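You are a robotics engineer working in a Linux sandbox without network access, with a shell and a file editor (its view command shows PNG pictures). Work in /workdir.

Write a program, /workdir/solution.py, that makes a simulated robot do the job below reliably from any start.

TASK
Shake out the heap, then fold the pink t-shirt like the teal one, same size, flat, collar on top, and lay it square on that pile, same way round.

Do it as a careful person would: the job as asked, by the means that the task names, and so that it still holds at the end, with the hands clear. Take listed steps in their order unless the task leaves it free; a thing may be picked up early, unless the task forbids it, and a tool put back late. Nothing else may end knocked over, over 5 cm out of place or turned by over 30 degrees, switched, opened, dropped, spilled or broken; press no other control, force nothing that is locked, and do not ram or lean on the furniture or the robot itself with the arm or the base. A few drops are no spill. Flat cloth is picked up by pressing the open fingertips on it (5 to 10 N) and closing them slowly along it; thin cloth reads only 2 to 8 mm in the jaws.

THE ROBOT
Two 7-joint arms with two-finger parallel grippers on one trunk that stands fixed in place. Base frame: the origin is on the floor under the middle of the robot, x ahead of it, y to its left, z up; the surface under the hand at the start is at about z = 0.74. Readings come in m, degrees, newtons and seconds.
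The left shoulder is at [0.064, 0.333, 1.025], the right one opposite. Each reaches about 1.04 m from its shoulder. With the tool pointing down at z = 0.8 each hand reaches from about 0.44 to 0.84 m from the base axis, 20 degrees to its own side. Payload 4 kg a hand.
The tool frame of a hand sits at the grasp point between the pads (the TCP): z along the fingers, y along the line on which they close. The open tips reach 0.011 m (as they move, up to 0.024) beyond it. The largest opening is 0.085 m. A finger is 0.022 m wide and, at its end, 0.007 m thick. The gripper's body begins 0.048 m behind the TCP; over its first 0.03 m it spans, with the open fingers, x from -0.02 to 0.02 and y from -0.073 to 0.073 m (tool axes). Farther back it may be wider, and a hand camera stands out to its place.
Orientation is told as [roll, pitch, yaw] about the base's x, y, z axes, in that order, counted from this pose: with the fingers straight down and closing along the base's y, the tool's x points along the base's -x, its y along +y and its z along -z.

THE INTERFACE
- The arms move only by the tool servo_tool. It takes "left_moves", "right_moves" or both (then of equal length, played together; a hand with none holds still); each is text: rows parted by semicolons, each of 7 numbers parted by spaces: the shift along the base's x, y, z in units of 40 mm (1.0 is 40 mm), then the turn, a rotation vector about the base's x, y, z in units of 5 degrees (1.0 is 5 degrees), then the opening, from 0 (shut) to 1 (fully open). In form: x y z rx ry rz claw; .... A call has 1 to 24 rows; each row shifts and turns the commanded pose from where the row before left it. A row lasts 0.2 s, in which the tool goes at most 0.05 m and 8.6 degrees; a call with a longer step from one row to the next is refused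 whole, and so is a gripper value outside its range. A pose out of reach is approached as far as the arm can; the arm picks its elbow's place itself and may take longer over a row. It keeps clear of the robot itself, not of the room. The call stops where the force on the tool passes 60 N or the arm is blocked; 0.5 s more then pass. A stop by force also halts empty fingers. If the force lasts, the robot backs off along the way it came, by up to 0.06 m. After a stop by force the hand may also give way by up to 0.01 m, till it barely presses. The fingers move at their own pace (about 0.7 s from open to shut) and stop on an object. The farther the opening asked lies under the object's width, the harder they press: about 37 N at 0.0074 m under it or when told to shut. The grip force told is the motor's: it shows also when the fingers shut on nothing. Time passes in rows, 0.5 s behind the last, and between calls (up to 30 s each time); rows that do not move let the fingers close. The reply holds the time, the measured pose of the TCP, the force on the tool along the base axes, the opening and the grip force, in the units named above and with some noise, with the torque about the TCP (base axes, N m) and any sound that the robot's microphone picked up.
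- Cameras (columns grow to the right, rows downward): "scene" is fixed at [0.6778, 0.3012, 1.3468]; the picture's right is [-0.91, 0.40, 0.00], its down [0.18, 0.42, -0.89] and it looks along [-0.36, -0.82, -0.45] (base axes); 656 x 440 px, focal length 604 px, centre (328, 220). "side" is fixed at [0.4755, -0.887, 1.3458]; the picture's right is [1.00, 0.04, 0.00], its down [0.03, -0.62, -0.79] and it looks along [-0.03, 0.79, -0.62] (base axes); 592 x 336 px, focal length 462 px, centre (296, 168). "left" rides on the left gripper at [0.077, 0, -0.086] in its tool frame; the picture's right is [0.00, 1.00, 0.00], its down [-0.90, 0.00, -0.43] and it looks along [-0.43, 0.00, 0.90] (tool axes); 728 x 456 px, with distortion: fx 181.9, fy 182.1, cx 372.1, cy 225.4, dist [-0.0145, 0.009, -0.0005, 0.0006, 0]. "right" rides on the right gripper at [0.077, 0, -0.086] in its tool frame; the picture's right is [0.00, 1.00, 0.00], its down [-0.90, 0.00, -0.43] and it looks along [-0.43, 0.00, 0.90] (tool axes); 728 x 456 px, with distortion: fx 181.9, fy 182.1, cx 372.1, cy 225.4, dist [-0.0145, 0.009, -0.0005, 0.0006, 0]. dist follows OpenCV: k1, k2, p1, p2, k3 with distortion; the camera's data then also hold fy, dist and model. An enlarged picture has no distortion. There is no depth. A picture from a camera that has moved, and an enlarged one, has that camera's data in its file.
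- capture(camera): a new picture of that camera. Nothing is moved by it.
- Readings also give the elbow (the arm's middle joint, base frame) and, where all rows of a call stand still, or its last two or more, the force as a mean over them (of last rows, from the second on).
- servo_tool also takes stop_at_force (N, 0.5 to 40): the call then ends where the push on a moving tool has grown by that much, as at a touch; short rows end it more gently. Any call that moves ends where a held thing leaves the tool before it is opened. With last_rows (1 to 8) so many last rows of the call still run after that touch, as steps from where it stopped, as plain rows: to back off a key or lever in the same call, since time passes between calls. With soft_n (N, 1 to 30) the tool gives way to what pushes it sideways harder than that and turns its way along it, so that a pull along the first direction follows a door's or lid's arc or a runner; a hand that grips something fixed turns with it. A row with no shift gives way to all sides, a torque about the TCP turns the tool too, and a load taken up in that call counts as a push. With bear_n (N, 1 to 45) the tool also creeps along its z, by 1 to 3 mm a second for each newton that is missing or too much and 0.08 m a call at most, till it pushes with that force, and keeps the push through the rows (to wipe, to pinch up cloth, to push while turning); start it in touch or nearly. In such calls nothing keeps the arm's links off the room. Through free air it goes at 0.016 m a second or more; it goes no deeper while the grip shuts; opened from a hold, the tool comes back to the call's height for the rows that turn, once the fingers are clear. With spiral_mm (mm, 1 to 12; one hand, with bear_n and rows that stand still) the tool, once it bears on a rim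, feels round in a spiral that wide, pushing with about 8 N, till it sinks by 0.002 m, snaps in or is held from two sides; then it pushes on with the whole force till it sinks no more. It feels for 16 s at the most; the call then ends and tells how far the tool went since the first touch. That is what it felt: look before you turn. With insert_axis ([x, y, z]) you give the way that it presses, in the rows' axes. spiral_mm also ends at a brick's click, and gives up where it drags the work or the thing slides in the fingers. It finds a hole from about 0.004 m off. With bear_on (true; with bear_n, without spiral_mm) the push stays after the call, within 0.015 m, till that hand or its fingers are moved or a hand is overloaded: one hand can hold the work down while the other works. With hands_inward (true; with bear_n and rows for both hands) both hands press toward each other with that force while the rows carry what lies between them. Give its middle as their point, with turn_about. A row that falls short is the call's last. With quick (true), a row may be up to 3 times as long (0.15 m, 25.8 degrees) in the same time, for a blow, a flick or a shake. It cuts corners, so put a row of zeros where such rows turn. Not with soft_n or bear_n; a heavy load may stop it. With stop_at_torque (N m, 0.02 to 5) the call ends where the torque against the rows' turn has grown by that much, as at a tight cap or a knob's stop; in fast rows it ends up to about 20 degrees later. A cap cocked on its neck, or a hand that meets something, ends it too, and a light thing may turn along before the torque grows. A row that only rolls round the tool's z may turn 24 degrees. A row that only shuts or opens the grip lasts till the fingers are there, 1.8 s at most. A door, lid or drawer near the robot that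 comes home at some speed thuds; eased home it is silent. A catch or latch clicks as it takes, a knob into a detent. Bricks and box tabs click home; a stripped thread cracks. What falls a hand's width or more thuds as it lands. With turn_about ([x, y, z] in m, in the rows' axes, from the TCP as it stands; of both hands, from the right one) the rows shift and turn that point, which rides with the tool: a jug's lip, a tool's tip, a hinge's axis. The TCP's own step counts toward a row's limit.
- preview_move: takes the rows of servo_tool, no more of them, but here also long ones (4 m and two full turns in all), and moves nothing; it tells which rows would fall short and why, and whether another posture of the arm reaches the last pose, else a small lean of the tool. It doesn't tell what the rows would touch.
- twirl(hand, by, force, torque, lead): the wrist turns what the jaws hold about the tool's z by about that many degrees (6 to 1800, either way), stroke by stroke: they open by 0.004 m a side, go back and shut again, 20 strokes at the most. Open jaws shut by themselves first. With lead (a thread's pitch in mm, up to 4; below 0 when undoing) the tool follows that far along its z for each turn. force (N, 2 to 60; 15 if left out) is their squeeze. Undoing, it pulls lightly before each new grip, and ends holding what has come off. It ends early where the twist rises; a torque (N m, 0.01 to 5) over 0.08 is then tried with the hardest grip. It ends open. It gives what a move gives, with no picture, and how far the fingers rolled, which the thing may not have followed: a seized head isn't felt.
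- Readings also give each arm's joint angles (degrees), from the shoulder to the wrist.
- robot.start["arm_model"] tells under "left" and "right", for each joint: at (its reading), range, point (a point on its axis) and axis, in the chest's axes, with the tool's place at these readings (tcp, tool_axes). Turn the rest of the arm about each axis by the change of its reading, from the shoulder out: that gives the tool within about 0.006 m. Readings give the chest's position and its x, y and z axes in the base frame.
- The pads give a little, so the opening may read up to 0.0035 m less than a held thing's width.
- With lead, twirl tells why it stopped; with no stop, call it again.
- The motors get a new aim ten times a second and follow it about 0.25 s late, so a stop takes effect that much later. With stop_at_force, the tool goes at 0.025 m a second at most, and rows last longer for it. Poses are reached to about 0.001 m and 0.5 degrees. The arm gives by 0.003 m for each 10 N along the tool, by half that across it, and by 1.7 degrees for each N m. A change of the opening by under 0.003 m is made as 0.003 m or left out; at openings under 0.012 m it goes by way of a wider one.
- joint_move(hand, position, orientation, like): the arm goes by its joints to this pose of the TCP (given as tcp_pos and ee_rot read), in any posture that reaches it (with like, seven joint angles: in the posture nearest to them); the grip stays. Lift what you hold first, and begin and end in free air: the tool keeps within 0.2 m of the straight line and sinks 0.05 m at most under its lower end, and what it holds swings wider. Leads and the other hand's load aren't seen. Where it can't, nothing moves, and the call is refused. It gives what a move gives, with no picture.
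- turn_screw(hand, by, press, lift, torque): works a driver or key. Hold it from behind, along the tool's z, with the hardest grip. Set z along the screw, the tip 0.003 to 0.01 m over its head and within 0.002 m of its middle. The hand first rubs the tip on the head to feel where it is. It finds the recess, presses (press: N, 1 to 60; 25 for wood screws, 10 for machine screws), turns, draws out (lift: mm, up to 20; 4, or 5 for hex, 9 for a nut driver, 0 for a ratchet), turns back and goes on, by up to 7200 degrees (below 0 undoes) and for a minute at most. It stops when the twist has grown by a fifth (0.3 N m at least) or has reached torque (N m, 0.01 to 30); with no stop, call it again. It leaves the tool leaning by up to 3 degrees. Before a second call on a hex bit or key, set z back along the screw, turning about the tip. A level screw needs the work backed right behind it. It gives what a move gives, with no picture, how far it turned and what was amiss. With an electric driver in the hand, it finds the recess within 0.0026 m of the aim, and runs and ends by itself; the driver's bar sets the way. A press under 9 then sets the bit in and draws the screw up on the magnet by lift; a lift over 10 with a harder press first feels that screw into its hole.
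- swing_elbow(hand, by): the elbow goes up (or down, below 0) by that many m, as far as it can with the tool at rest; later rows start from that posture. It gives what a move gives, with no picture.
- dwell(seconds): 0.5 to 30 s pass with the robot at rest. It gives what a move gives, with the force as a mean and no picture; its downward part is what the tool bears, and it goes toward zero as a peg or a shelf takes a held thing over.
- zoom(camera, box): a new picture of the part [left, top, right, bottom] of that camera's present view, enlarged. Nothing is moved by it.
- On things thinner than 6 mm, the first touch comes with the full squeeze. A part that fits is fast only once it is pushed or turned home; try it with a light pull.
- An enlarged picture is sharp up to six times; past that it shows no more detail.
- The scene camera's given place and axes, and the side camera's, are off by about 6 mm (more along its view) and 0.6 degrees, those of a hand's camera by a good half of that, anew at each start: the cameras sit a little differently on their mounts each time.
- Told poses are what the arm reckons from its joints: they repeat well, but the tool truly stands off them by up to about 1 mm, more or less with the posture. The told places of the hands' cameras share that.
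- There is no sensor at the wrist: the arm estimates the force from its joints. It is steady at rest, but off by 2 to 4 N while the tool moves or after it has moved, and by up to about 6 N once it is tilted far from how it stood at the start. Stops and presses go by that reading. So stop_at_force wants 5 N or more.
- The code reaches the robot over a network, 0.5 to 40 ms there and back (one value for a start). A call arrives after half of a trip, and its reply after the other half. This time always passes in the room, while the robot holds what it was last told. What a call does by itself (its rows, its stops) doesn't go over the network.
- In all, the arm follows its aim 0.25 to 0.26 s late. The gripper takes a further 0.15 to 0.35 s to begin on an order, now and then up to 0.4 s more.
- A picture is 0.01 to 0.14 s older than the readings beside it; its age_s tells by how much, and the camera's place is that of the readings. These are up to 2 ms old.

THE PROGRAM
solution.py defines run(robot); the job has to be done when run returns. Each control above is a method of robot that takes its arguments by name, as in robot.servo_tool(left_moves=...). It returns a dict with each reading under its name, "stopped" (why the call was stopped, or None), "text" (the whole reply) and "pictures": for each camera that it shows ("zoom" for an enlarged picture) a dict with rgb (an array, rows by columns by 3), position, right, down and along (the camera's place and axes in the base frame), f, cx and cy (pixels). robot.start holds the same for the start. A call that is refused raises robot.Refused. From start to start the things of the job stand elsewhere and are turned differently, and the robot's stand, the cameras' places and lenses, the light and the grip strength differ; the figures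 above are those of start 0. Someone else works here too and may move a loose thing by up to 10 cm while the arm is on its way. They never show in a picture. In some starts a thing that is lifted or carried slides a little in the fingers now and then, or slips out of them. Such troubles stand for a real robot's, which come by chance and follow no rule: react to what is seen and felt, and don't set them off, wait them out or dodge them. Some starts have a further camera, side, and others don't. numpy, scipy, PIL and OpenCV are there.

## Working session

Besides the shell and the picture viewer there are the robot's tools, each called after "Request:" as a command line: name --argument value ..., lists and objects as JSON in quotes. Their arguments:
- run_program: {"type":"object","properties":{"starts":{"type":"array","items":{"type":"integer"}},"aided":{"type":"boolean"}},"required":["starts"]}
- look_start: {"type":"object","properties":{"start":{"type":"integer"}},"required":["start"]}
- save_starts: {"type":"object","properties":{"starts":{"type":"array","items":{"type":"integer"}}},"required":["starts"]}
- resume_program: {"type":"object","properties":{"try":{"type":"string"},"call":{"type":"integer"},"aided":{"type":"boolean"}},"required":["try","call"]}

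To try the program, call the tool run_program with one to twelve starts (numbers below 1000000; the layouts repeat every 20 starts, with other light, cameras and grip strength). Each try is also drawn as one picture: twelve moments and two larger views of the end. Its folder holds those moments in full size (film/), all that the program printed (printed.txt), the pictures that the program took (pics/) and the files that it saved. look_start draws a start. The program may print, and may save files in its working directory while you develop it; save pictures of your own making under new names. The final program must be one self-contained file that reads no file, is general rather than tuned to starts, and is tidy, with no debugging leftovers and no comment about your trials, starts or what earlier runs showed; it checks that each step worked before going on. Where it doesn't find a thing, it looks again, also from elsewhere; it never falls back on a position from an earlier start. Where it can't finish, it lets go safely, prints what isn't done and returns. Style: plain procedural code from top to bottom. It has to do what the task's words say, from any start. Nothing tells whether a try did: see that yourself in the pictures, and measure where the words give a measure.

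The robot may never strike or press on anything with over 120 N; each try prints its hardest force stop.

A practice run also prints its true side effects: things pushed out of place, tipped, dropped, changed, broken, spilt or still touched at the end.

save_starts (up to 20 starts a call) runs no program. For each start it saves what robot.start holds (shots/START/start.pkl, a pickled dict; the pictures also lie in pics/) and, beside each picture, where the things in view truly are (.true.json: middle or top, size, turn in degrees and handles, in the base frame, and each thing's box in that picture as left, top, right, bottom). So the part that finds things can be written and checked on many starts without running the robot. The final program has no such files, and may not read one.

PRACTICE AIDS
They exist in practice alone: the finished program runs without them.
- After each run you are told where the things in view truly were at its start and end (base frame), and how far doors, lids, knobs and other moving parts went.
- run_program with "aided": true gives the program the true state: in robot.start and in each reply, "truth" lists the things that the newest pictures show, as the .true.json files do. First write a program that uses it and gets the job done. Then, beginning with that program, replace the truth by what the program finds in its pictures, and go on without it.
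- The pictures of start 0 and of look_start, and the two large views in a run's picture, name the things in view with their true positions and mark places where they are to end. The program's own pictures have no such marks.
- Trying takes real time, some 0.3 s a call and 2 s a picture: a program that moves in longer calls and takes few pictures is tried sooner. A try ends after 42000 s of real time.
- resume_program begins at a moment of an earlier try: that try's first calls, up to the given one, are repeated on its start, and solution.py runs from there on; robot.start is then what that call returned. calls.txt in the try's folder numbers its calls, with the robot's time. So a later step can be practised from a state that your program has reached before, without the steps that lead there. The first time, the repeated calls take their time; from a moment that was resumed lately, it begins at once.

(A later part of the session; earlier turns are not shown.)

```bash
cd /workdir; sed -n 420,860p dev/main.py
```

```text
def patch(view, colour):
    return solid(colour(view) & (GX > 0.14))


def glance(hand, height, colour):
    """Where the thing of that colour lies, from a single picture."""
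    camera = picture(hand)
    log("   pic", sorted(os.listdir("pics"))[-1], "glance", {k: v for k, v in truth().items() if k in ("own_corners", "neck", "lies_open")})  #D
    now["glance"] = colours(camera, plane(height))  #D
    return patch(colours(camera, plane(height)), colour)


def plan_view(hand, height, colour, tiles=2):
    """The table from straight above, enlarged where the thing of that colour lies."""
    points = plane(height)
    for hand in (hand, HANDS[hand == "left"]):
        whole = picture(hand)
        view = colours(whole, points)
        found = patch(view, colour)
        if found.sum() > 500:
            break
    else:
        raise Trouble("a shirt is in view of neither hand")
    log("   pic", sorted(os.listdir("pics"))[-1], "plan")  #D
    keep_truth = now["truth"]  #D
    pixels = project(whole, points[found])
    limit = np.array(whole["rgb"].shape[1::-1])
    cuts = np.linspace(np.maximum(pixels.min(0) - 10, 0), np.minimum(pixels.max(0) + 10, limit), tiles + 1)
    for i, j in np.ndindex(tiles, tiles):
        box = np.clip([[cuts[i, 0] - 4, cuts[j, 1] - 4], [cuts[i + 1, 0] + 4, cuts[j + 1, 1] + 4]], 0, limit)
        close = picture(hand, box.ravel())
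        pixels = project(close, points)
        shown = ((pixels > 2) & (pixels < np.array(close["rgb"].shape[1::-1]) - 3)).all(-1)
        sharp = colours(close, points)[shown]
        view[shown] = sharp * np.median((view[shown] + 1) / (sharp + 1), axis=0)
    now["truth"] = keep_truth  #D
    return view


def outline(mask):
    depth = depth_in(mask)
    return {"mask": mask, "depth": depth, "out": -unit(slope(blur(depth, 3)))}


def rim_of(seen):
    """Points along an outline, and the way outward at each."""
    rims = cv2.findContours(seen["mask"].astype(np.uint8), cv2.RETR_EXTERNAL, cv2.CHAIN_APPROX_NONE)[0]
    columns, rows = max(rims, key=len)[::3, 0].T
    return GRID[rows, columns], seen["out"][rows, columns]


def on_outline(seen, spots, out, slack):
    return np.exp(-(at(seen["depth"], spots) / slack) ** 2) * np.clip((at(seen["out"], spots) / out).real - 0.8, 0, 1) / 0.2


def match(seen, points, out, reach):
    """Lay a stretch of rim on the outline, within reach of where it is.

    Returns the share of it that then lies there, and the shift and turn: place = shift + turn * point.
    """
    centre, span = points.mean(), np.arange(-4, 5)
    place, turn = centre, 1
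    for step in reach / np.array([4, 12, 36]):
        places = (place + step * (span[:, None] + 1j * span)).reshape(-1, 1, 1)
        turns = turn * np.exp(2j * step * span)[:, None]
        shares = on_outline(seen, places + turns * (points - centre), turns * out, max(step, 0.006)).mean(-1)
        i, j = np.unravel_index((shares - 0.3 * abs(places[..., 0] - centre)).argmax(), shares.shape)
        place, turn = places[i, 0, 0], turns[j, 0]
    return shares[i, j], place - turn * centre, turn


def read(view, mask):
    """A shirt's outline, the run of its knitted ribs, and its seams and edges."""
    seen = outline(mask)
    inner = seen["depth"] > 0.005
    light = np.log(view.sum(2) + 10)
    fine = (blur(light, 0.8) - blur(light * inner, 3) / (blur(inner, 3) + 1e-6)) * inner
    across = slope(np.clip(fine, -0.02, 0.02)) ** 2 * inner
    ribs = -blur(across, 6) / (blur(abs(across), 6) + 1e-9)
    rise = slope(blur(light, 0.9))
    bend_x, bend_y = slope(rise.real), slope(rise.imag)
    ridge = bend_x.real - bend_y.imag + 2j * bend_x.imag
    dark = (bend_x.real + bend_y.imag + abs(ridge)) / 2 * (seen["depth"] > 0.006)
    crossing = np.clip((dark - 0.008) / 0.010, 0, 1) * ((unit(ridge) * unit(blur(ribs, 14)).conj()).real > 0.3)
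    lines = []
    for run in np.exp(2j * np.pi * np.arange(12) / 12):
        line = np.maximum(dark > 0.025, crossing) * ((-unit(ridge) / run).real > 0.7)
        lines.append(blur(cv2.dilate(np.clip(2 * blur(line, 1.5), 0, 1), np.ones((7, 7))), 3))
    seen["view"] = view  #D
    return dict(seen, ribs=ribs, dark=dark, ridge=unit(ridge), lines=np.dstack(lines), spots=GRID[::16, ::16][mask[::16, ::16]])


def look_at_shirt(flat=True):
    """The shirt on the table. Of a heap, only what both hands see at the same place counts."""
    to_lookouts()
    follow_pile(0.006)
    view = plan_view("right", now["table"] + 0.005, is_pink, 2 if flat else 1)
    mask = patch(view, is_pink)
    if not flat:
        both = solid(mask & glance("left", now["table"] + 0.005, is_pink))
        mask = both if both.sum() > mask.sum() / 3 else mask
    return read(view, mask)


def rectangle(mask):
    """Middle, direction of the long side, length and width of a patch."""
    spots = GRID[mask]
    corners = cv2.boxPoints(cv2.minAreaRect(np.c_[spots.real, spots.imag].astype(np.float32))) @ [1, 1j]
    short, long = sorted(np.diff(corners)[:2], key=abs)
    return corners.mean(), unit(long), abs(long), abs(short)


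def find_pile():
    """Note the teal shirt's place, size and outline. Its axis points to the collar, the narrow end."""
    view = plan_view("left", now["top"] - 0.016, is_teal, 1)
    seen = outline(patch(view, is_teal))
    middle, axis, length, width = rectangle(seen["mask"])
    along = ((GRID[seen["mask"]] - middle) / axis).real
    axis *= -np.sign(along[abs(along) > length / 2 - 0.02].sum())
    points, out = rim_of(seen)
    now["pile"] = {"middle": middle, "axis": axis, "length": length, "width": width,
                   "rim": (points - middle) / axis, "out": out / axis}
    keep("pile", dict(seen, view=view)); log("  pile", middle, degrees(axis), length, width, truth("teal"))  #D


def follow_pile(least):
    """Note it if the pile is seen to have moved by more than least."""
    pile = now["pile"]
    seen = outline(glance("left", now["top"] - 0.016, is_teal))
    share, shift, turn = match(seen, pile["middle"] + pile["axis"] * pile["rim"], pile["axis"] * pile["out"], 0.12)
    middle = shift + turn * pile["middle"]
    log("  follow pile", share, middle - pile["middle"], degrees(turn), truth("teal").get("centre"), truth("teal").get("yaw"))  #D
    if share > 0.45 and abs(middle - pile["middle"]) + 0.15 * abs(turn - 1) > least:
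        pile.update(middle=middle, axis=turn * pile["axis"])


def free_y():
    """The y at which the free table ends beside the pile."""
    rim = now["pile"]["middle"] + now["pile"]["axis"] * now["pile"]["rim"]
    return float(np.clip(rim.imag.min() - 0.03, -0.34, -0.20))


def hanging_length(hand):
    """How far the shirt hangs down from the right hand, as this hand's camera sees it."""
    camera = picture(hand)
    log("   pic", sorted(os.listdir("pics"))[-1], "hang", {k: v for k, v in truth().items() if k in ("own_corners", "neck", "lies_open")})  #D
    top = here("right")
    side = xyz(1j * unit(complex(*(top - camera["position"])[:2])), 0)
    across, drop = np.meshgrid(np.arange(-0.25, 0.25, 0.004), np.arange(0, top[2] - now["table"], 0.004))
    mask = solid(is_pink(colours(camera, top + across[..., None] * side - drop[..., None] * [0, 0, 1])))
    return drop[mask].max() if mask.sum() > 50 else 0.35


# ---------------------------------------------------------------- telling how the shirt lies

def dots(corners, gap=0.02):
    """Points along one side of the shirt, and the way outward at each."""
    points, out = [], []
    for a, b in zip(corners, corners[1:]):
        count = max(1, round(abs(b - a) / gap))
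        points += list(a + (b - a) * (np.arange(count) + 0.5) / count)
        out += [1j * unit(b - a)] * count
    return np.array(points), np.array(out)


def both_sides(points):
    return np.r_[points, np.conj(points)]


def drawing(half):
    corners = np.r_[half, np.conj(half)[::-1]] + SHEET
    mask = np.zeros((NX, NY), np.uint8)
    cv2.fillPoly(mask, [np.round(np.c_[corners.imag - Y0, corners.real - X0] / RES).astype(np.int32)], 1)
    return depth_in(mask)


WHOLE = drawing(OUTLINE)
LOOSE = drawing([HEM, 0.3 + 0.247j, 0.3 + 0.33j, 0.55 + 0.38j, 0.68 + 0.33j, COLLAR, NAPE])
BODY = GRID[::16, ::16][drawing([HEM, ARMPIT, SHOULDER, NECK, COLLAR, NAPE])[::16, ::16] > 0.005] - SHEET
RIM, RIM_OUT = map(both_sides, dots(OUTLINE))
STITCH = both_sides(dots([0.015 + 0j, 0.015 + 0.24j])[0])


def mirror(spots, crease):
    """Mirror in a crease: a point on it and the way from it to where the cloth lies."""
    return crease[0] - crease[1] ** 2 * np.conj(spots - crease[0])


def beside(spots, crease):
    return ((spots - crease[0]) / crease[1]).real


def laid(points, directions, origin, axis, crease):
    """Where points of the shirt, and directions at them, lie when it is folded once."""
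    spots = origin + axis * points
    over = beside(spots, crease) < 0
    return (np.where(over, mirror(spots, crease), spots),
            np.where(over, -crease[1] ** 2 * np.conj(axis * directions), axis * directions))


def line_at(seen, spots, run):
    return at(seen["lines"], spots, np.round(np.angle(run * run) / (2 * np.pi) * 12).astype(int) % 12)


def likeness(seen, origin, axis, hidden, crease, slack):
    """How well shirts that are folded once, with some cloth hidden in the crease, match the view."""
    origin, axis, hidden = origin[:, None], axis[:, None], hidden[:, None]
    fold = (crease[0] - hidden * crease[1], crease[1])
    spots = laid(BODY, 1, origin, axis, fold)[0]
    spilt = np.clip(-at(seen["depth"], spots) / 0.025 - 0.2, 0, 1) * (beside(spots, crease) > 0)
    ribs, covered = unit(at(seen["ribs"], seen["spots"])), -1
    for spots, run in ((seen["spots"], axis), (mirror(seen["spots"], fold), fold[1] ** 2 * np.conj(axis))):
        points = (spots - origin) / axis + SHEET
        alike = np.clip((ribs / run ** 2).real - 0.6, 0, 1) / 0.4
        covered = np.maximum(covered, np.where(at(WHOLE, points) > -0.01, alike, np.clip(at(LOOSE, points) / 0.03, -1, 0)))
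    spots, out = laid(RIM, RIM_OUT, origin, axis, fold)
    inner = 0.7 * line_at(seen, spots, 1j * out) * (at(seen["depth"], spots) > 0.02)
    rim = np.maximum(on_outline(seen, spots, out, slack), inner) * (beside(spots, crease) > 0.02)
    hem = line_at(seen, *laid(STITCH, 1j, origin, axis, fold))
    return (0.032 ** 2 * (5 * covered.sum(1) - 12 * spilt.sum(1))
            + 0.012 * (rim.sum(1) + hem.sum(1)) - 3 * hidden[:, 0])


def fit_shirt(seen, crease):
    """The best place for a shirt that is folded once, about where the hands laid it down."""
    spots = GRID[seen["mask"]]
    ends = []
    for half in np.array_split(spots[np.argsort((spots / crease[1]).imag)], 2):
        ends.append(half[np.argsort(beside(half, crease))[:len(half) // 25]].mean())
    inward = unit(1j * (ends[0] - ends[1]))
    inward = unit(inward + crease[1]) if (inward / crease[1]).real > 0.97 else crease[1]
    crease = (np.mean(ends) - 0.008 * inward, inward)
    ribs = unit(seen["ribs"][seen["depth"] > 0.015][::20])
    runs = np.exp(1j * np.radians(np.arange(0, 180, 3)))
    main = runs[((ribs[:, None] / runs ** 2).real > 0.9).sum(0).argmax()]
    shifts = np.arange(-0.27, 0.28, 0.03)
    shifts = (shifts[:, None] + 1j * shifts).ravel()
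    moves = np.array(list(np.ndindex(3, 3, 3, 3))) - 1
    best = {"score": -9}
    for run in main * np.exp(1j * np.radians([-7, 0, 7, 173, 180, 187])):
        origins = seen["spots"].mean() + shifts - 0.35 * run
        scores = likeness(seen, origins, np.full(len(shifts), run), np.full(len(shifts), 0.015), crease, 0.025)
        for _ in range(2):
            origin, axis, hidden = origins[scores.argmax()], run, 0.015
            scores[abs(origins - origin) < 0.09] = -9
            for step in (0.016, 0.016, 0.008, 0.008, 0.004, 0.004, 0.002):
                axes = axis * np.exp(3j * step * moves[:, 2])
                tries = (origin + 0.35 * (axis - axes) + step * (moves[:, 0] + 1j * moves[:, 1]),
                         axes, np.clip(hidden + step * moves[:, 3], 0, 0.07))
                score = likeness(seen, *tries, crease, 0.015)
                origin, axis, hidden = (t[score.argmax()] for t in tries)
            if score.max() > best["score"]:
                best = {"score": score.max(), "origin": origin, "axis": axis, "crease": crease,
                        "fold": (crease[0] - hidden * inward, inward)}
    if beside(best["origin"] + 0.35 * best["axis"], best["fold"]) < 0:
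        best["origin"], best["axis"] = mirror(best["origin"], best["fold"]), -inward ** 2 * np.conj(best["axis"])
    return best


def on_table(fit, points, directions=1):
    return laid(points, directions, fit["origin"], fit["axis"], fit["fold"])


def sided(points, side):
    return np.real(points) + 1j * side * np.imag(points)


def top_edge(out):
    """The point of the shoulder line that lies this far out from the middle."""
    return np.interp(out, np.imag([NECK, SHOULDER, SLEEVE]), np.real([NECK, SHOULDER, SLEEVE])) + 1j * out


def just_inside(seen, spot, inset):
    for _ in range(3):
        spot = spot + at(seen["out"], spot) * (at(seen["depth"], spot) - inset)
    return complex(spot)


def free_hold(seen, fit, hand, point, inward):
    """Where a hand pinches this point of the rim, and how doubtful it is that nothing else lies there."""
    spot, run = on_table(fit, point + 0.016 * inward)
    holds_ = just_inside(seen, spot, 0.014) - unit(outward(hand, spot)) * np.arange(0, 0.035, 0.005)
    hold = next((s for s in holds_ if reaches(hand, s) and at(seen["depth"], s) > 0.008), None)
    if hold is None:
        return spot, 9
    other = (mirror(fit["origin"] + fit["axis"] * point, fit["fold"]) - fit["origin"]) / fit["axis"]
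    if abs(other - point) < 0.14:
        return hold, 0.5 + abs(hold - spot) / 0.06
    return hold, (abs(hold - spot) / 0.03 + 4 * (at(WHOLE, other + SHEET) > -0.02) + 0.7 * (at(LOOSE, other + SHEET) > 0)
                  + ((at(seen["ribs"], just_inside(seen, spot, 0.035)) / run ** 2).real < 0.3))


def rim_holds(seen, fit, hand, side, choices):
    """For choices of rim point, way inward and drawback: the doubt, the place and the point that is held."""
    found = []
    for point, inward, drawback in choices:
        point, inward = sided(point, side), sided(inward, side)
        spot, doubt = free_hold(seen, fit, hand, point, inward)
        found.append((doubt + drawback, spot, point + 0.016 * inward))
    return found


def hem_holds(seen, fit, side):
    return rim_holds(seen, fit, "right", side, [(HEM, 1 - 1j, 0), (0.19j, 1, 0.4), (0.14j, 1, 0.8)])


def shoulder_holds(seen, fit, side):
    choices = [(top_edge(out), -1, drawback) for out, drawback in ((0.185, 0), (0.14, 0.3), (0.24, 0.3), (0.30, 0.6), (0.11, 0.9))]
    return rim_holds(seen, fit, "left", side, choices + [(SLEEVE, -0.6 - 1.2j, 0.7)])


def side_holds(seen, fit):
    """The best two places to lift the shirt by one side: the shoulder in the left hand, the hem in the right."""
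    best, least = None, 3.4
    for side in (1, -1):
        repeat = 1.2 if now["turns"] and side != open_side(fit) else 0
        for hem in hem_holds(seen, fit, side):
            for top in shoulder_holds(seen, fit, side):
                if hem[0] + top[0] + repeat < least and (top[1] - hem[1]).imag > 0.22:
                    best, least = (top[1:], hem[1:]), hem[0] + top[0] + repeat
    log("  side holds", least, best)  #D
    return best


def open_side(fit):
    return 1 if (1j * fit["axis"] / fit["fold"][1]).real > 0 else -1


def find_collar(seen, origin, axis):
    """The share of the collar's rim that shows near where it is guessed, and the shirt's place as that tells it."""
    points, out = map(both_sides, dots([top_edge(0.125), NECK, COLLAR, 0.66 + 0.04j, NAPE], 0.006))
    share, shift, turn = match(seen, origin + axis * points, axis * out, 0.045)
    return share, shift + turn * origin, turn * axis


def neckline(seen, origin, axis):
    """How plainly both halves of the front neckline's deep seam show on a shirt that lies so, from 0 to 1."""
    across, depths, best = np.arange(-0.058, 0.059, 0.004), np.arange(0.06, 0.125, RES)[:, None], 0
    for bend in (9, 12, 15):
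        for aside in np.arange(-0.02, 0.021, 0.004):
            spots = origin + axis * (NAPE - depths + bend * across ** 2 + 1j * (across + aside))
            normal = axis * unit(1 - 2j * bend * across)
            seam = np.clip(at(seen["dark"], spots) / 0.008, 0, 1) * ((at(seen["ridge"], spots) / normal ** 2).real > 0.75)
            halves = np.split(cv2.dilate(seam, np.ones((4, 1))), 2, axis=1)
            best = max(best, np.minimum(*(half.mean(1) for half in halves)).max())
    return float(best)


def fold_holds(seen, fit):
    """The ends of the first fold's line, if the shirt lies flat and front up with its collar to the left."""
    side, half = open_side(fit), now["pile"]["width"] / 2
    share, origin, axis = find_collar(seen, fit["origin"], fit["axis"])
    points, out = dots([-0.05j, HEM], 0.01)
    hem = on_outline(seen, *on_table(fit, sided(points, side), sided(out, side)), 0.02).mean()
    front = neckline(seen, origin, axis)
    log("  flat: collar", share, "hem", hem, "front", front, "score", fit["score"])  #D
    if fit["score"] < 1.5 or share < 0.45 or hem < 0.55 or front < 0.75 or fit["axis"].imag < 0.8:
        return None
    pair = []
    for hand, origin, axis, point, inward in (("left", origin, axis, top_edge(half - 0.003), -1),
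                                              ("right", fit["origin"], fit["axis"], 1j * (half + 0.03), 1)):
        point = sided(point, side)
        line = origin + axis * (point + inward * np.arange(-0.03, 0.03, 0.001))
        inside = at(seen["depth"], line) > 0
        spot = line[inside.argmax()] + 0.014 * inward * axis
        if inside[0] or not inside[-6] or not reaches(hand, spot):
            log("  no fold hold", hand, spot, inside[0], inside[-6])  #D
            return None
        pair.append((spot, point + 0.014 * inward))
    return pair


def best_tip(seen):
    """A corner of the shirt that sticks out, is smooth, and was not held last."""
    spots = rim_of(seen)[0]
    bulk = blur(seen["mask"], 14)
    smooth = abs(blur(seen["ribs"] * seen["mask"], 14)) / (bulk + 1e-6)
    worth = at(0.4 * smooth - 3 * bulk, spots) + 1.5 * abs(spots - seen["spots"].mean())
    for spot, weight in now["avoid"]:
        worth -= weight * np.exp(-(abs(spots - spot) / 0.15) ** 2)
    for tip in spots[np.argsort(-worth)]:
        spot, inward = tip_hold(seen["mask"], tip)
        if reaches("right", spot):
            return spot, inward
    raise Trouble("the shirt is out of reach")


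def tip_hold(mask, tip):
    spots = GRID[mask]
    inward = unit(spots[abs(spots - tip) < 0.06].mean() - tip)
    return tip + 0.02 * inward, inward


def heading_along(hand, spot, direction):
    """The heading along this direction, or against it, that comes easiest to the hand."""
    easy = degrees(outward(hand, spot))
    return easy + np.clip((degrees(direction) - easy + 90) % 180 - 90, -55, 55)


# ---------------------------------------------------------------- shaking out

def aloft(hand, spot, height, tilt=None):
    return way(xyz(spot, now["table"] + height), degrees(outward(hand, spot)), tilt, 0)


def hang_up(spot, inward, surface=None):
    """Pinch the shirt there with the right hand, lift it, shake it, and tell how long it hangs."""
    watch = {"left": [way([0.52, -0.04, now["table"] + 0.44], -62, 75)]}
    high, height = 0.54 - 0.52j, 0.86
    if surface is None:
        move(watch, 0.12, tag="watch")
        pinch({"right": (spot, heading_along("right", spot, inward), inward)}, over=0.1)
        move({"right": [aloft("right", (spot + high) / 2, 0.3), aloft("right", high, height, 55)]}, 0.135, tag="hang")
    else:
        move({"left": [way([0.3, 0.5, now["table"] + 0.44])]}, 0.12, tag="aside")
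        pinch({"right": (spot, heading_along("right", spot, inward), inward)}, surface=surface, over=0.1)
        move({"right": [aloft("right", spot - 0.05j, 0.3, 30), aloft("right", (spot + high) / 2, 0.55, 55)]}, 0.1, tag="off")
        move({"right": [aloft("right", high, height, 55)]}, 0.135, tag="hang")
        to_lookout("left")
        move(watch, 0.12, tag="watch")
    swing = 0.06 * unit(outward("right", high))
    move({"right": [aloft("right", high - swing + k * swing, height - 0.04 * abs(k - 1)) for k in (-1, 1, -1, 1, 1)]}, 0.145, tag="shake")
    check_hold(["right"])
    return hanging_length("left")


def lay_bundle(length):
    """Lay the hanging shirt down in a row."""
    start = 0.5 + 1j * (free_y() - 0.14)
    end = start - 1j * length
    move({"right": [aloft("right", start, length + 0.01, 30)]}, 0.12, tag="bundle")
    move({"right": [aloft("right", end, 0.06, 10)]}, 0.12, tag="bundle")
    let_go({"right": -1j}, 0.9)
    now["avoid"] = [(end, 2.0)]


def stretch(span, longest):
    """Part the hands till the cloth between them is just taut; a weak grip gets less pull."""
    enough = 2.8 if min(now[h + "_gripper_force"] for h in HANDS) > 10 else 1.3
    while True:
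        along = (here("left") - here("right")) / span
```

```bash
cd /workdir; sed -n 860,1290p dev/main.py
```

```text
        along = (here("left") - here("right")) / span
        pull = (np.array(now["right_ft_force"]) - now["left_ft_force"]) @ along / 2
        log("  span", span, "pull", pull)  #D
        if pull > enough or span + 0.01 > longest:
            return span - np.clip((pull - 3) * 0.008, 0, 0.04)
        more = min(0.03, longest - span)
        move({"right": [way(here("right") - more * along)]}, tag="stretch")
        span += more


def abreast(x, y, span, height, heading, tilt):
    """Waypoints for both hands, the left one at x, y and the right one span to the right of it."""
    return [way([x, y, now["table"] + height], heading, tilt, 0), way([x, y - span, now["table"] + height], heading, tilt / 2, 0)]


def together(*pairs):
    return dict(zip(HANDS, zip(*pairs)))


def spread_by_ends(length):
    """Take the lowest corner with the left hand, stretch the shirt and lay it away from the robot."""
    y = free_y() - 0.02
    foot = 0.46 + 1j * (y - 0.09)
    move({"right": [aloft("right", foot, length, 60), aloft("right", foot + 0.07 - 0.2j, length - 0.22, 30)],
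          "left": [way([0.5, -0.03, now["table"] + 0.36], -55, 55), way(xyz(foot - 0.04 + 0.12j, now["table"] + 0.25), -62, 28, 0, 0.8)]}, 0.09, tag="drag")
    mask = glance("left", now["table"] + 0.004, is_pink)
    if not mask.any():
        raise Trouble("the low end is not in view")
    spots = GRID[mask]
    lead = (spots / unit(-0.3 + 1j)).real
    spot, inward = tip_hold(mask, spots[lead > lead.max() - 0.006].mean())
    log("  tip", spot, inward)  #D
    if abs(spot - foot) > 0.2 or not reaches("left", spot):
        raise Trouble("the low end did not come down on the table")
    pinch({"left": (spot, heading_along("left", spot, inward), inward)}, 0.5, over=0.02)
    span = length - 0.1
    move(together([way([0.42, y, now["table"] + 0.3], -62, 25), way([0.48, y - span + 0.12, now["table"] + 0.56], -50, 30)],
                  abreast(0.36, y, span, 0.6, -68, 55)), 0.11, tag="spread")
    check_hold(HANDS)
    span = stretch(span, min(length + 0.03, 0.8))
    left = min(0.665, farthest_x("left", y, 0.01, REACH) - 0.03) + 1j * y
    rights = left - 1j * span * np.exp(-1j * np.radians(np.arange(40)))
    right = next((spot for spot in rights if reaches("right", spot + 0.025)), rights[-1])
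    move(together(abreast(0.25, y, span, 0.52, -72, 50), abreast(0.25, y, span, 0.47, -72, 50),
                  [aloft("left", left, 0.025, 30), aloft("right", right, 0.025, 30)]), 0.08, tag="lay")
    check_hold(HANDS)
    let_go({h: 1 for h in HANDS})
    now.update(crease=(left, unit(1j * (left - right))), avoid=[(left, 0.5), (right, 0.5)])


def lay_by_side(pair, folding):
    """Lift the shirt by two points of one side, swing it out and lay it down, turned over, toward the robot."""
    (a, point_a), (b, point_b) = pair
    line = unit(b - a)
    headings = [degrees(line) if folding else heading_along(h, spot, line) for h, spot in zip(HANDS, (a, b))]
    a, b = pinch({"left": (a, headings[0], line), "right": (b, headings[1], -line)}, 0.45 if folding else 0.55).values()
    span = abs(b - a) - (0 if folding else 0.025)
    rim = (both_sides([HEM, SHOULDER, COLLAR]) - point_a) / unit(point_b - point_a)
    y = free_y() + max(rim.real.min(), -0.1)
    move(together([way(xyz(s, now["table"] + 0.12)) for s in (a, a + span * line)], abreast(0.40, y, span, 0.62, -75, 55)), 0.11, tag="lift")
    check_hold(HANDS)
    far = min(0.785 if folding else 0.72, farthest_x("left", y, 0.48, 0.99), farthest_x("right", y - span, 0.48, 0.99))
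    if folding:
        x = far - 0.39
        down = [abreast(x + 0.06, y, span, 0.05, -85, 5), abreast(x + 0.03, y, span, 0.026, -85, 5)]
    else:
        span = stretch(span, max(abs(b - a), abs(point_b - point_a)) + 0.02)
        x, down = 0.255, []
    move(together(abreast(0.31, y, span, 0.62, -70, 58)), 0.13, tag="back")
    move(together(abreast(0.55, y, span, 0.56, -60, 60), abreast(far, y, span, 0.48, -55, 60),
                  abreast(far - 0.15, y, span, 0.30, -65, 35), *down, abreast(x, y, span, 0.02, -85, 5)), 0.13, tag="swing")
    check_hold(HANDS)
    let_go({h: -1 for h in HANDS})
    now["crease"] = x + 1j * y, 1 + 0j


def hold_on_pile():
    """A place near the collar's end where the shirt covers the pile, if it does."""
    to_lookouts()
    follow_pile(0.006)
    inside = np.minimum(depth_in(glance("left", now["top"] + 0.006, is_pink)), on_pile(GRID) - 0.015)
    spots = GRID[inside > 0.022]
    if len(spots):
        local = (spots - now["pile"]["middle"]) / now["pile"]["axis"]
        return spots[(local.real - abs(local.imag)).argmax()]
    return None


def open_further():
    """One step toward a flat shirt. Returns the holds for the first fold once it is flat."""
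    crease = now["crease"]
    spot = None if crease else hold_on_pile()
    if spot is not None:
        late(7000)  #D
        length = hang_up(spot, -now["pile"]["axis"], now["top"] + 0.004)
    else:
        seen = look_at_shirt(flat=bool(crease))
        fit = fit_shirt(seen, crease) if crease else {"score": 0}
        log("  fit", fit)  #D
        doubt = 9
        if fit["score"] > 0.95:
            pair = fold_holds(seen, fit)
            if pair:
                keep("fold_side", seen, fit, [p[0] for p in pair])  #D
                return pair
            pair = side_holds(seen, fit)
            if pair and now["turns"] < 4:
                keep("side", seen, fit, [p[0] for p in pair]); late(8800)  #D
                now["turns"] += 1
                return lay_by_side(pair, False)
            doubt, spot, _ = min(hem_holds(seen, fit, 1) + hem_holds(seen, fit, -1), key=lambda hold: hold[0])
            inward = -at(seen["out"], spot)
        if doubt > 2.2:
            spot, inward = best_tip(seen)
        keep("tip" if doubt > 2.2 else "hem", seen, fit if crease else None, [spot]); late(7500)  #D
        length = hang_up(spot, inward)
    now["turns"] = 0
    log("  length", length)  #D
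    return lay_bundle(length) if length < 0.58 else spread_by_ends(length)


def put_down():
    """Lower whatever is held to the table beside the pile, let go, and draw the hands back."""
    full = [h for h in HANDS if now["aim"][h][6] == 0 and holds(h)]
    spots = {"left": 0.44 + 1j * (free_y() - 0.08), "right": 0.52 + 1j * (free_y() - 0.45)}
    steps = [{h: [way(grip=0.8)]} for h in HANDS if h not in full]
    steps += [{h: [way(here(h) + [0, 0.2 * k, max(now["table"] + 0.3 - here(h)[2], 0)])]}
              for h, k in (("right", -1), ("left", 1)) if h not in full]
    if full:
        steps += [{h: [way(here(h) + [0, 0, 0.1 * (here(h)[2] < now["table"] + 0.25)]), aloft(h, spots[h], 0.3, 30)] for h in full},
                  {h: [aloft(h, spots[h], 0.08, 15)] for h in full},
                  {h: [way(grip=0.9)] for h in full}]
        steps += [{h: [aloft(h, spots[h], 0.3)]} for h in full[::-1]]
    for ways in steps:
        try:
            move(ways, 0.1, tag="put down")
        except Trouble as trouble:
            print("While letting go:", trouble)


# ---------------------------------------------------------------- folding

def near_edge(seen, guess):
    """The straight edge that lies near the guessed crease: its two ends and the way inward from it."""
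    spots = (GRID[seen["mask"]] - guess[0]) / guess[1]
    spots = spots[abs(spots.real) < 0.07]
    if len(spots) < 1000 or np.ptp(spots.imag) < 0.2:
        raise Trouble("the folded edge is not where it was laid")
    low, high = np.percentile(spots.imag, [1, 99])
    columns = np.arange(low + 0.03, high - 0.03, 0.01)
    front = np.array([spots.real[abs(spots.imag - y) < 0.004].min(initial=0.07) for y in columns])
    off = abs(front - np.polyval(np.polyfit(columns, front, 1), columns))
    slant, shift = np.polyfit(columns[off <= np.percentile(off, 70)], front[off <= np.percentile(off, 70)], 1)
    inward = unit(1 - 1j * slant)
    local = (spots - shift) / inward
    strip = local.imag[abs(local.real - INSET) < 0.003]
    return [guess[0] + guess[1] * (shift + inward * 1j * v) for v in (strip.max(), strip.min())], guess[1] * inward


def collar_beside(seen, end, along, inward):
    """The point of the folded edge that is level with the collar's tips, and how much too far from it the collar lies."""
    due = now["pile"]["width"] / 2 - 0.007
    share, origin, axis = find_collar(seen, end + due * inward - top_edge(due - INSET).real * along, along)
    tips = (origin + axis * COLLAR.real - end) / along
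    log("  collar", share, tips, degrees(axis / along), "true", beside(complex(*truth().get("neck", [0, 0])[:2]), (end, inward)))  #D
    if share < 0.4 or abs(abs(tips.imag) - due) > 0.027:
        raise Trouble("the collar does not lie in the middle")
    return end + tips.real * along, abs(tips.imag) - due


def follow_collar(lower):
    """Note where the lower layer has slid to: place = shift + turn * place before."""
    seen = outline(glance("left", now["table"] + 0.005, is_pink))
    share, more, twist = match(seen, lower["shift"] + lower["turn"] * lower["rim"], lower["turn"] * lower["out"], 0.07)
    if share < 0.5:
        raise Trouble("the collar is lost from view")
    lower.update(shift=more + twist * lower["shift"], turn=twist * lower["turn"])
    log("  slid", share, lower["shift"] + (lower["turn"] - 1) * lower["left"], degrees(lower["turn"])); keep("hover", dict(seen, view=now["glance"]), None, list((lower["shift"] + lower["turn"] * lower["rim"])[::4]) + [lower["shift"] + lower["turn"] * lower["left"]])  #D


def fold_in_half(collar, hem, inward):
    """Carry the hem over toward the collar, following the lower layer as it slides.

    Returns how far short of the collar's tips the hem was put down, and where the folded edge then lies.
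    """
    along = unit(collar - hem)
    points, out = rim_of(outline(glance("left", now["table"] + 0.005, is_pink)))
    ahead, inside = beside(points, (collar, along)), beside(points, (collar, inward))
    marks = (ahead > -0.055 - 0.3 * inside) & (points.real < 0.79)
    lower = {"rim": points[marks], "out": out[marks], "shift": 0, "turn": 1}
    lower["left"] = collar  #D
    start = pinch({"right": (hem + 0.015 * along + 0.016 * inward, degrees(inward), along)}, 0.38)["right"]
    snap("right", "end held")  #D
    short = min(2 * (now["pile"]["length"] - 0.011) + BEND + beside(start, (collar, along)), 0.092)
    end = collar - short * along + 0.016 * inward
    heading = now["aim"]["right"][3]

    def on_arc(share, aside, height):
        spot = start + (end - start) * share + aside * inward
        return way(xyz(lower["shift"] + lower["turn"] * spot, now["table"] + height), heading + degrees(lower["turn"]), 0)

    for stage in (((0.05, 0.01, 0.10), (0.25, 0.04, 0.19), (0.5, 0.07, 0.23), (0.7, 0.06, 0.20), (0.86, 0.035, 0.15)),
                  ((0.96, 0.01, 0.08), (1, 0, 0.035)), ((1, 0, 0.017),)):
        follow_collar(lower)
        move({"right": [on_arc(*point) for point in stage]}, 0.07, tag="carry")
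        snap("scene", "carry")  #D
    log("  NOTE short", short)  #D
    check_hold(["right"])
    spot = complex(*here("right")[:2])
    move({"right": [way(grip=0.3), way(here("right") + xyz(0.06 * along, -0.002), rows=3), way(here("right") + xyz(0.065 * along, 0.15))]}, 0.08, tag="sweep")
    return short, (spot - 0.016 * inward, lower["turn"] * inward)


def hold_edge(centre, direction, span, height, leans, tilts):
    """Waypoints for both hands on a level edge, the left one ahead in that direction."""
    return [way(xyz(centre + k * span / 2 * direction, height), degrees(direction), tilt, lean)
            for k, tilt, lean in zip((1, -1), tilts, leans)]


def high_pose():
    """Leans and tilts of the hands high over the pile, where the left one must stay under the shelf."""
    return (-45, 20), (np.interp(now["pile"]["middle"].real, [0.46, 0.58], [20, 58]), 16)


def lift_package(short, edge):
    """Lift the half-folded shirt by its folded edge. Returns the span, and how to trim the hands' way over the pile."""
    seen = look_at_shirt()
    (left, right), inward = near_edge(seen, edge)
    along = unit(left - right)
    keep("lift", seen, None, [edge[0], left, right]); snap("scene", "half done")  #D
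    collar, excess = collar_beside(seen, left, along, inward)
    length = abs(collar - right)
    log("  package: length", length, "short", short, "spot", beside(edge[0], (collar, along)), "hem off", beside(edge[0], (right, inward)))  #D
    if not -0.03 < length - now["pile"]["length"] < 0.025:
        raise Trouble("the half fold is in the wrong place")
    heading = degrees(along)
    spots = list(pinch({"left": (collar - (short - 0.006) * along + 0.019 * inward, heading - 12, inward),
                        "right": (right + 0.022 * along + 0.019 * inward, heading, inward)}, 0.7).values())
    span, centre = abs(spots[0] - spots[1]), np.mean(spots)
    pile, table = now["pile"], now["table"]
    high = table + SLEEVE.imag + pile["width"] / 2 + 0.07
    move(together(hold_edge(centre + 0.05 * inward, along, span, table + 0.15, (0, 0), (-10, 0)),
                  hold_edge(centre + 0.08 * inward, along, span, high, (-30, -30), (-35, 0)),
                  hold_edge(centre + 0.02 * inward, along, span, high - 0.03, (-30, -30), (-35, 0)),
                  hold_edge(centre + 0.09 * inward, along, span, high, (-30, -30), (-35, 0))), 0.1, tag="lift")
    snaps("lifted")  #D
    move(together(hold_edge((centre + pile["middle"]) / 2 + 0.04, unit(along + pile["axis"]), span, high, (-50, -10), (20, 22))), 0.08, tag="turn")
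    check_hold(HANDS)
    follow_pile(0.025)
    return span, {"along": 0.02 + span / 2 - length / 2, "held": np.array([np.clip(excess / 2 - 0.002, -0.008, 0.008), 0]), "loose": np.zeros(2)}


def lay_on_pile(span, trim):
    """Lay the hanging shirt on the pile in a zigzag: first its loose side, then the front over that.

    The shirt hangs aslant from the hands, so each of them has its own way across the pile.
    """
    pile, top = now["pile"], now["top"]
    axis, width = pile["axis"], pile["width"]
    across, middle = -1j * axis, pile["middle"] + axis * trim["along"]
    fold, held = trim["loose"] - width / 2 - [0.015, 0.065], trim["held"] + width / 2 - [0.024, 0.036]
    loose = SLEEVE.imag - width / 2
    log("  lay", trim)  #D

    def hold(out, height, leans, tilts):
        return hold_edge(middle + across * out.mean(), unit(span * axis + (out[0] - out[1]) * across), span, top + height, leans, tilts)

    move(together(hold(fold + loose, width + loose + 0.005, *high_pose()),
                  hold(fold + loose, width + loose, *high_pose())), 0.06, tag="over pile")
    snaps("over pile")  #D
    move(together(hold(fold, width + 0.005, (-20, 22), (10, 0)), hold(fold, width, (-20, 22), (10, 0))), tag="flap")
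    snaps("flap")  #D
    move(together(hold(held, 0.028, (3, 14), (0, 0))), tag="panel")
    snaps("panel")  #D
    check_hold(HANDS)
    now["laid"] = [complex(*here(h)[:2]) for h in HANDS], trim
    now["lays"] += 1
    let_go({h: 0 for h in HANDS}, 0.45)


def inspect():
    """Judge the shirt on the pile. Returns its faults, and the trim that would put it square."""
    to_lookouts()
    follow_pile(0.01)
    view = plan_view("left", now["top"] + 0.006, is_pink)
    seen = read(view, patch(view, is_pink))
    keep("result", seen); snaps("result")  #D
    return judge(seen)


def extents(spots):
    """At the collar's end, at the other end, at the side that was held and at the loose side."""
    return np.array([spots.real.max(), -spots.real.min(), -spots.imag.min(), spots.imag.max()])


def sides(spots):
    """How far to the left the held side and the loose side lie, each toward the collar and toward the other end."""
    strips = [spots.imag[abs(spots.real - along) < 0.012] for along in (0.1, -0.14)]
    return np.array([[strip.min(initial=0) for strip in strips], [strip.max(initial=0) for strip in strips]])


def judge(seen):
    pile = now["pile"]
    middle, axis = pile["middle"], pile["axis"]
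    rim = rim_of(seen)[0]
    beyond = extents((rim - middle) / axis) - extents(pile["rim"])
    held, loose = np.clip(sides((rim - middle) / axis) - sides(pile["rim"]), -0.04, 0.04)
    _, shift, turn = match(seen, middle + axis * pile["rim"], axis * pile["out"], 0.04)
    middle, axis = shift + turn * middle, turn * axis
    model = np.c_[pile["rim"].real, pile["rim"].imag].astype(np.float32)
    out = np.array([-cv2.pointPolygonTest(model, (p.real, p.imag), True) for p in ((rim - middle) / axis).tolist()])
    share, origin, collar_axis = find_collar(seen, middle + axis * (pile["length"] / 2 - COLLAR.real), axis)
    aside = ((origin + collar_axis * NAPE - middle) / axis).imag
    front = neckline(seen, origin, collar_axis)
    chest = (seen["depth"] > 0.02) & (((GRID - origin) / collar_axis).real < NAPE.real - 0.11)
    creased = (seen["dark"][chest] > 0.025).mean() if chest.any() else 1
    faults = {ASKEW: abs(beyond).max() > 0.019,
              WIDTH: abs(beyond[2:].sum()) > 0.022,
              "it is too long or short": abs(beyond[:2].sum()) > 0.022,
              "a part sticks out or is missing": out.max() > 0.02 or out.min() < -0.035,
              "the collar is not on top in the middle": share < 0.4 or front < 0.7 or abs(aside) > 0.024,
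              "it is creased": creased > 0.012}
    log("  result", beyond, "sides", held, loose, "out", out.max(), out.min(), "turn", degrees(turn), "collar", share, aside, front, "creased", creased, [f for f in faults if faults[f]], truth("teal"))  #D
    now["front"] = front  #D
    fixes = {"along": np.clip(beyond[1] - beyond[0], -0.06, 0.06) / 2, "held": held, "loose": 2 * loose - held}
    return [fault for fault, found in faults.items() if found], fixes


def lay_again(grips, trim, fixes):
    """Take the shirt off the pile by the edge that was held last, and lay it so that it comes square."""
    axis = now["pile"]["axis"]
    inward = 1j * axis
    targets = {h: (spot + 0.006 * inward, degrees(axis), inward) for h, spot in zip(HANDS, grips)}
    spots = list(pinch(targets, 0.7, now["top"] + 0.002).values())
    span, centre = abs(spots[0] - spots[1]), np.mean(spots)
    move(together(hold_edge(centre + 0.2 * inward, axis, span, now["top"] + 0.27, (-20, 22), (10, 0)),
                  hold_edge(centre + 0.1 * inward, axis, span, now["top"] + 0.53, *high_pose())), 0.08, tag="lift again")
    check_hold(HANDS)
    lay_on_pile(span, {name: trim[name] + 0.7 * fixes[name] for name in trim})


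def fold_and_lay():
    """From the first fold on."""
    seen = look_at_shirt()
    (left, right), inward = near_edge(seen, now["crease"])
    keep("half", seen, None, [left, right])  #D
    collar, _ = collar_beside(seen, left, unit(left - right), inward)
    log("  first fold: length", abs(collar - right))  #D
    if abs(abs(collar - right) - COLLAR.real) > 0.04:
        raise Trouble("the first fold is not straight")
    now["lays"] = 0
    lay_on_pile(*lift_package(*fold_in_half(collar, right, inward)))


# ---------------------------------------------------------------- the job

def prepare():
    """Find the pile, and feel how high its top and the table are."""
    to_lookouts()
    find_pile()
    clear = -depth_in(glance("right", now["table"], is_pink))
    spot = max(0.42 - 1j * np.arange(0.6, 0.95, 0.05), key=lambda s: min(at(clear, s), 0.25))
    now["table"] = feel_height("right", spot, now["table"])
    now["top"] = feel_height("left", now["pile"]["middle"] - 0.05, now["table"] + 0.04)
    to_lookouts()
    find_pile()
    now["ready"] = True


def resumed(robot):  #D
    now.update(robot.start, robot=robot, table=0.74, top=0.778, ready=True, turns=0, t0=time.time(), last=time.time(), kept=0, id=17, crease=None, laid=None, avoid=[], lays=0)  #D
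    now.update(robot.dwell(seconds=0.5)); now["sim"] = now["time"]  #D
    now["shoulder"] = {"left": np.array([0.064, 0.333, 1.025]), "right": np.array([0.062, -0.335, 1.025])}  #D
    now["aim"] = {h: np.array([*LOOK[h][0], 0, 5, 0, 1.0]) for h in HANDS}  #D
    find_pile()  #D
    seen = look_at_shirt()  #D
    (left, right), inward = near_edge(seen, (0.385 - 0.24j, 1 + 0j))  #D
    keep("half", seen, None, [left, right])  #D
    collar, _ = collar_beside(seen, right, unit(right - left), inward)  #D
    globals()["follow_collar"] = lambda lower: None  #D
    spot, inward = fold_in_half(collar, left, inward)  #D
    keep("lift", look_at_shirt(), None, [spot, collar]); snap("scene", "done")  #D
def run(robot):
    began = time.time()
    now.clear()
    if robot.start.get("time", 99) > 50:  #D
        try: return resumed(robot)  #D
        except Exception: print(traceback.format_exc()[-600:]); return log(traceback.format_exc())  #D
    now.update(robot.start, robot=robot, table=0.74, top=0.78, ready=False, turns=0, crease=None, laid=None, avoid=[])
    now.update(t0=time.time(), last=time.time(), sim=now["time"], kept=0, id=int(os.path.basename(os.getcwd()).split("start")[-1].split("_")[0]))  #D
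    chest = np.array(now["chest position"]), np.array(now["chest axes"])
    now["shoulder"] = {h: chest[0] + np.array(now["arm_model"][h]["point"][1]) @ chest[1] for h in HANDS}
    now["aim"] = {h: np.array([0, 0, 0, 0, 0, 0, 1.0]) for h in HANDS}
    for hand in HANDS:
        resume(hand)
    for _ in range(70):
        faults = ["the shirt is not folded"]
        try:
            if not now["ready"]:
                prepare()
            if now["laid"]:
                faults, fixes = inspect()
                print("On the pile:", "; ".join(faults) or "folded neatly")
                if now["lays"] < 2 and now["front"] > 0.7: faults = [ASKEW]  #D
                if not faults or time.time() - began > LAST_START:
                    break
                laid, now["laid"] = now["laid"], None
                if set(faults) <= {ASKEW, WIDTH} and now["lays"] < 3:
                    late(10800)  #D
                    lay_again(*laid, fixes)
                    continue
            if time.time() - began > LAST_STEP:
                break
            pair = open_further()
            if pair:
                late(9500)  #D
                lay_by_side(pair, True)
                fold_and_lay()
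        except Trouble as trouble:
            print("Looking again, because", trouble)
            log("TROUBLE", trouble)  #D
            if "pile" in now:
                put_down()
        except Exception:  #D
            print(traceback.format_exc()[-400:]); log(traceback.format_exc())  #D
            break  #D
    print("Not done: " + "; ".join(faults) if faults else "Done.")
```

```bash
cd /workdir; grep -h -E "NOTE short|package:|  collar |first fold|  result" runs/022_start*/log.txt | cut -c1-220 | head -90; sed -n 1,200p dev/mock.py | grep -n -E "FORCE|judge|collar_beside" 
```

```text
  collar 0.695 (0.019-0.119j) 4.297 true 0.119
  first fold: length 0.686
  NOTE short 0.091
  collar 0.726 (0.019-0.137j) 3.581 true 0.136
  package: length 0.352 short 0.091 spot -0.138 hem off 0.018
  result [-0.01   0.042  0.025  0.025] sides [-0.017 -0.018] [0.014 0.02 ] out 0.051 -0.017 turn -3.565 collar 0.883 -0.009 1.0 creased 0.065 ['it is not square on the pile', 'it is too wide or narrow', 'it is too long o
  collar 0.795 (0.022-0.113j) 3.581 true 0.117
  first fold: length 0.686
  NOTE short 0.076
  collar 0.763 (0.017-0.131j) -0.573 true 0.135
  package: length 0.359 short 0.076 spot -0.127 hem off 0.018
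  result [-0.011  0.029  0.021  0.019] sides [-0.021 -0.   ] [0.015 0.016] out 0.039 -0.014 turn -1.655 collar 0.748 -0.008 0.933 creased 0.039 ['it is not square on the pile', 'it is too wide or narrow', 'a part sticks 
  collar 0.785 (0.022-0.121j) 2.149 true 0.128
  first fold: length 0.694
  NOTE short 0.074
  collar 0.807 (0.023-0.141j) -1.003 true 0.147
  package: length 0.345 short 0.074 spot -0.093 hem off 0.013
  result [-0.008  0.03   0.025  0.017] sides [-0.027 -0.027] [0.012 0.012] out 0.043 -0.008 turn 0.509 collar 0.83 -0.004 1.0 creased 0.008 ['it is not square on the pile', 'it is too wide or narrow', 'it is too long or 
  result [-0.007  0.051  0.001  0.03 ] sides [0.003 0.003] [0.002 0.03 ] out 0.045 -0.025 turn 3.438 collar 0.84 -0.001 1.0 creased 0.028 ['it is not square on the pile', 'it is too wide or narrow', 'it is too long or sh
  collar 0.747 (0.024-0.122j) 3.295 true 0.128
  first fold: length 0.678
  NOTE short 0.091
  collar 0.736 (0.018-0.137j) 0.859 true 0.14
  package: length 0.36 short 0.091 spot -0.119 hem off 0.009
  result [-0.004  0.029  0.034  0.02 ] sides [-0.02  -0.038] [0.006 0.024] out 0.06 -0.026 turn 3.438 collar 0.862 0.028 1.0 creased 0.017 ['it is not square on the pile', 'it is too wide or narrow', 'it is too long or s
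  collar 0.781 (0.012-0.1j) 6.303 true 0.105
  collar 0.808 (0.01-0.099j) 4.154 true 0.107
  collar 0.578 (0.001-0.092j) -5.013 true 0.098
  collar 0.703 (0.026-0.128j) 6.589 true 0.126
  first fold: length 0.682
  NOTE short 0.091
  collar 0.721 (0.017-0.152j) 2.865 true 0.148
  package: length 0.357 short 0.091 spot -0.136 hem off 0.023
  result [-0.011  0.033  0.025  0.018] sides [-0.014 -0.026] [0.006 0.019] out 0.056 -0.019 turn 6.239 collar 0.763 0.03 1.0 creased 0.034 ['it is not square on the pile', 'it is too wide or narrow', 'a part sticks out o
  result [-0.002  0.054  0.021  0.034] sides [-0.019 -0.027] [-0.004  0.026] out 0.071 -0.011 turn 6.366 collar 0.749 -0.004 0.817 creased 0.028 ['it is not square on the pile', 'it is too wide or narrow', 'it is too lon
  collar 0.817 (0.023-0.117j) 4.727 true 0.119
  first fold: length 0.689
  NOTE short 0.081
  collar 0.799 (0.024-0.134j) 1.146 true 0.134
  package: length 0.365 short 0.081 spot -0.121 hem off 0.013
  result [0.014 0.019 0.022 0.013] sides [-0.023 -0.018] [0.008 0.014] out 0.035 -0.008 turn 2.037 collar 0.877 0.005 1.0 creased 0.017 ['it is not square on the pile', 'it is too wide or narrow', 'it is too long or shor
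  result [0.006 0.046 0.001 0.052] sides [0.    0.002] [-0.006  0.04 ] out 0.058 -0.017 turn -0.382 collar 0.88 -0.007 0.933 creased 0.021 ['it is not square on the pile', 'it is too wide or narrow', 'it is too long or s
  collar 0.724 (0.014-0.13j) 1.719 true 0.125
  first fold: length 0.682
  NOTE short 0.082
  collar 0.698 (0.008-0.144j) -2.865 true 0.14
  package: length 0.358 short 0.082 spot -0.084 hem off 0.009
  result [0.015 0.017 0.018 0.012] sides [-0.013 -0.019] [0.006 0.007] out 0.037 -0.014 turn -2.037 collar 0.866 -0.005 1.0 creased 0.016 ['it is too wide or narrow', 'it is too long or short', 'a part sticks out or is m
  result [0.006 0.027 0.015 0.046] sides [-0.015 -0.005] [0.006 0.04 ] out 0.057 -0.016 turn -1.273 collar 0.897 -0.0 1.0 creased 0.014 ['it is not square on the pile', 'it is too wide or narrow', 'it is too long or shor
  collar 0.778 (0.022-0.119j) 3.008 true 0.128
  first fold: length 0.692
  NOTE short 0.081
  collar 0.836 (0.025-0.122j) 3.008 true 0.132
  package: length 0.369 short 0.081 spot -0.106 hem off 0.005
  result [-0.001  0.022  0.014  0.017] sides [-0.013 -0.014] [0.014 0.013] out 0.033 -0.01 turn -0.382 collar 0.707 0.022 1.0 creased 0.029 ['it is not square on the pile', 'it is too wide or narrow', 'a part sticks out 
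  result [0.001 0.037 0.005 0.031] sides [-0.004 -0.011] [0.003 0.033] out 0.047 -0.01 turn 2.546 collar 0.603 -0.013 0.991 creased 0.013 ['it is not square on the pile', 'it is too wide or narrow', 'it is too long or sh
  collar 0.763 (0.02-0.121j) 3.724 true 0.127
  first fold: length 0.694
  NOTE short 0.085
  collar 0.752 (0.021-0.128j) 1.719 true 0.133
  package: length 0.367 short 0.085 spot -0.09 hem off 0.003
  result [0.004 0.024 0.011 0.023] sides [-0.011 -0.014] [0.022 0.015] out 0.039 -0.009 turn -0.127 collar 0.815 -0.006 1.0 creased 0.009 ['it is not square on the pile', 'it is too wide or narrow', 'it is too long or sh
  result [0.007 0.015 0.01  0.032] sides [-0.009  0.001] [0.013 0.034] out 0.044 -0.015 turn -0.255 collar 0.862 0.004 1.0 creased 0.002 ['it is not square on the pile', 'it is too wide or narrow', 'a part sticks out or 
162:    if os.environ.get('FORCE'):
163:        cb=M.collar_beside
164:        def collar_beside(seen,end,along,inward):
167:        M.collar_beside=collar_beside
168:        jd=M.judge; cnt=[0]
169:        def judge(seen):
172:        M.judge=judge
```

```bash
cd /workdir; sed -n 150,200p dev/mock.py; python3 dev/res.py 3 620 runs/022_start38 runs/022_start42 runs/022_start43 runs/022_start44 runs/022_start45 runs/022_start37 2>&1 | tail -3; cat dev/res.py | head -40
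```

```text
    k=int(sys.argv[1]); mode=sys.argv[2]; d=f'/tmp/mock/{mode}_start{k}'; os.system(f'rm -rf {d}; mkdir -p {d}/pics'); os.chdir(d)
    r=Mock(k,mode)
    if mode!='heap':
        first=[1]; of=M.open_further
        def further():
            if first: M.now["crease"]=(0.25-0.3j,1+0j); first.pop()
            return of()
        M.open_further=further
    LIM=float(os.environ.get('LIM',400))
    def late(x):
        if r.t>LIM: raise TimeoutError('late')
    M.late=late
    if os.environ.get('FORCE'):
        cb=M.collar_beside
        def collar_beside(seen,end,along,inward):
            try: return cb(seen,end,along,inward)
            except M.Trouble: return end+0.025*along,0.0
        M.collar_beside=collar_beside
        jd=M.judge; cnt=[0]
        def judge(seen):
            f,b=jd(seen); cnt[0]+=1
            return (["it is not square on the pile"] if cnt[0]==1 else ["it is creased"]),b
        M.judge=judge
    if os.environ.get('SLIP'):
        ch=M.check_hold; n=[0]
        def check(hands):
            n[0]+=1
            if str(n[0]) in os.environ['SLIP'].split(','): r.c.held.pop(hands[0],None); M.now.update(r.rep()); M.log('SLIP')
            ch(hands)
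        M.check_hold=check
    calls=[]
    for name in ('servo_tool','joint_move'):
        def wrap(f,name):
            def g(**kw):
                out=f(**kw); calls.append((name,kw,{h:(r.p[h].copy(),r.R[h]) for h in r.p})); return out
            return g
        setattr(r,name,wrap(getattr(r,name),name))
    t=time.time(); M.run(r); pickle.dump(calls,open('calls.pkl','wb')); print('T',r.t,'real',time.time()-t)
    import util; f=r.film[-int(os.environ.get('LAST',48)):]; util.save(f'{d}/film.png',util.tile(f,8))
import sys,glob,re; sys.path.insert(0,'/workdir/dev')
import draw,util,cv2,numpy as np,pickle
import main as M
# results in the pile's frame with the true pile rectangle
ims=[]; W=int(sys.argv[2]); S=W/0.44
for r in sys.argv[3:]:
    log=open(r+'/log.txt').read()
    m=re.findall(r"  pile \((.*?)\) (\S+) (\S+) (\S+)",log)[-1]; mid=complex(m[0]); ax=np.exp(1j*np.radians(float(m[1])))
    t=re.findall(r"teal t-shirt', 'centre': \[(\S+), (\S+), .*?'yaw': (\S+),",log)
    for f in sorted(glob.glob(r+'/v*result.png')):
        v,fit,spots,tr,cr=draw.kept(f)
        if t: mid=complex(float(t[-1][0]),float(t[-1][1])); ax=np.exp(1j*np.radians(float(t[-1][2])+90))
        H=int(0.50*S); u,w=np.meshgrid(np.arange(W),np.arange(H)); z=mid+ax*((H/2-w)/S+1j*(W/2-u)/S)
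        im=cv2.remap(v.astype(np.uint8),((z.imag-M.Y0)/M.RES).astype(np.float32),((z.real-M.X0)/M.RES).astype(np.float32),cv2.INTER_CUBIC)
        im=np.clip(im*(190/np.percentile(im,90)),0,255).astype(np.uint8)
        for g,c in((0,(255,255,0)),(0.025,(255,0,0))):
            cv2.rectangle(im,(int(W/2-(.143+g)*S),int(H/2-(.186+g)*S)),(int(W/2+(.143+g)*S),int(H/2+(.186+g)*S)),c,1)
        cv2.putText(im,r.split('/')[-1]+' '+f.split('/v')[-1][:2],(3,H-6),0,0.5,(0,0,255),1); ims.append(im)
util.save('/workdir/view/a.png',util.tile(ims,int(sys.argv[1])))
```

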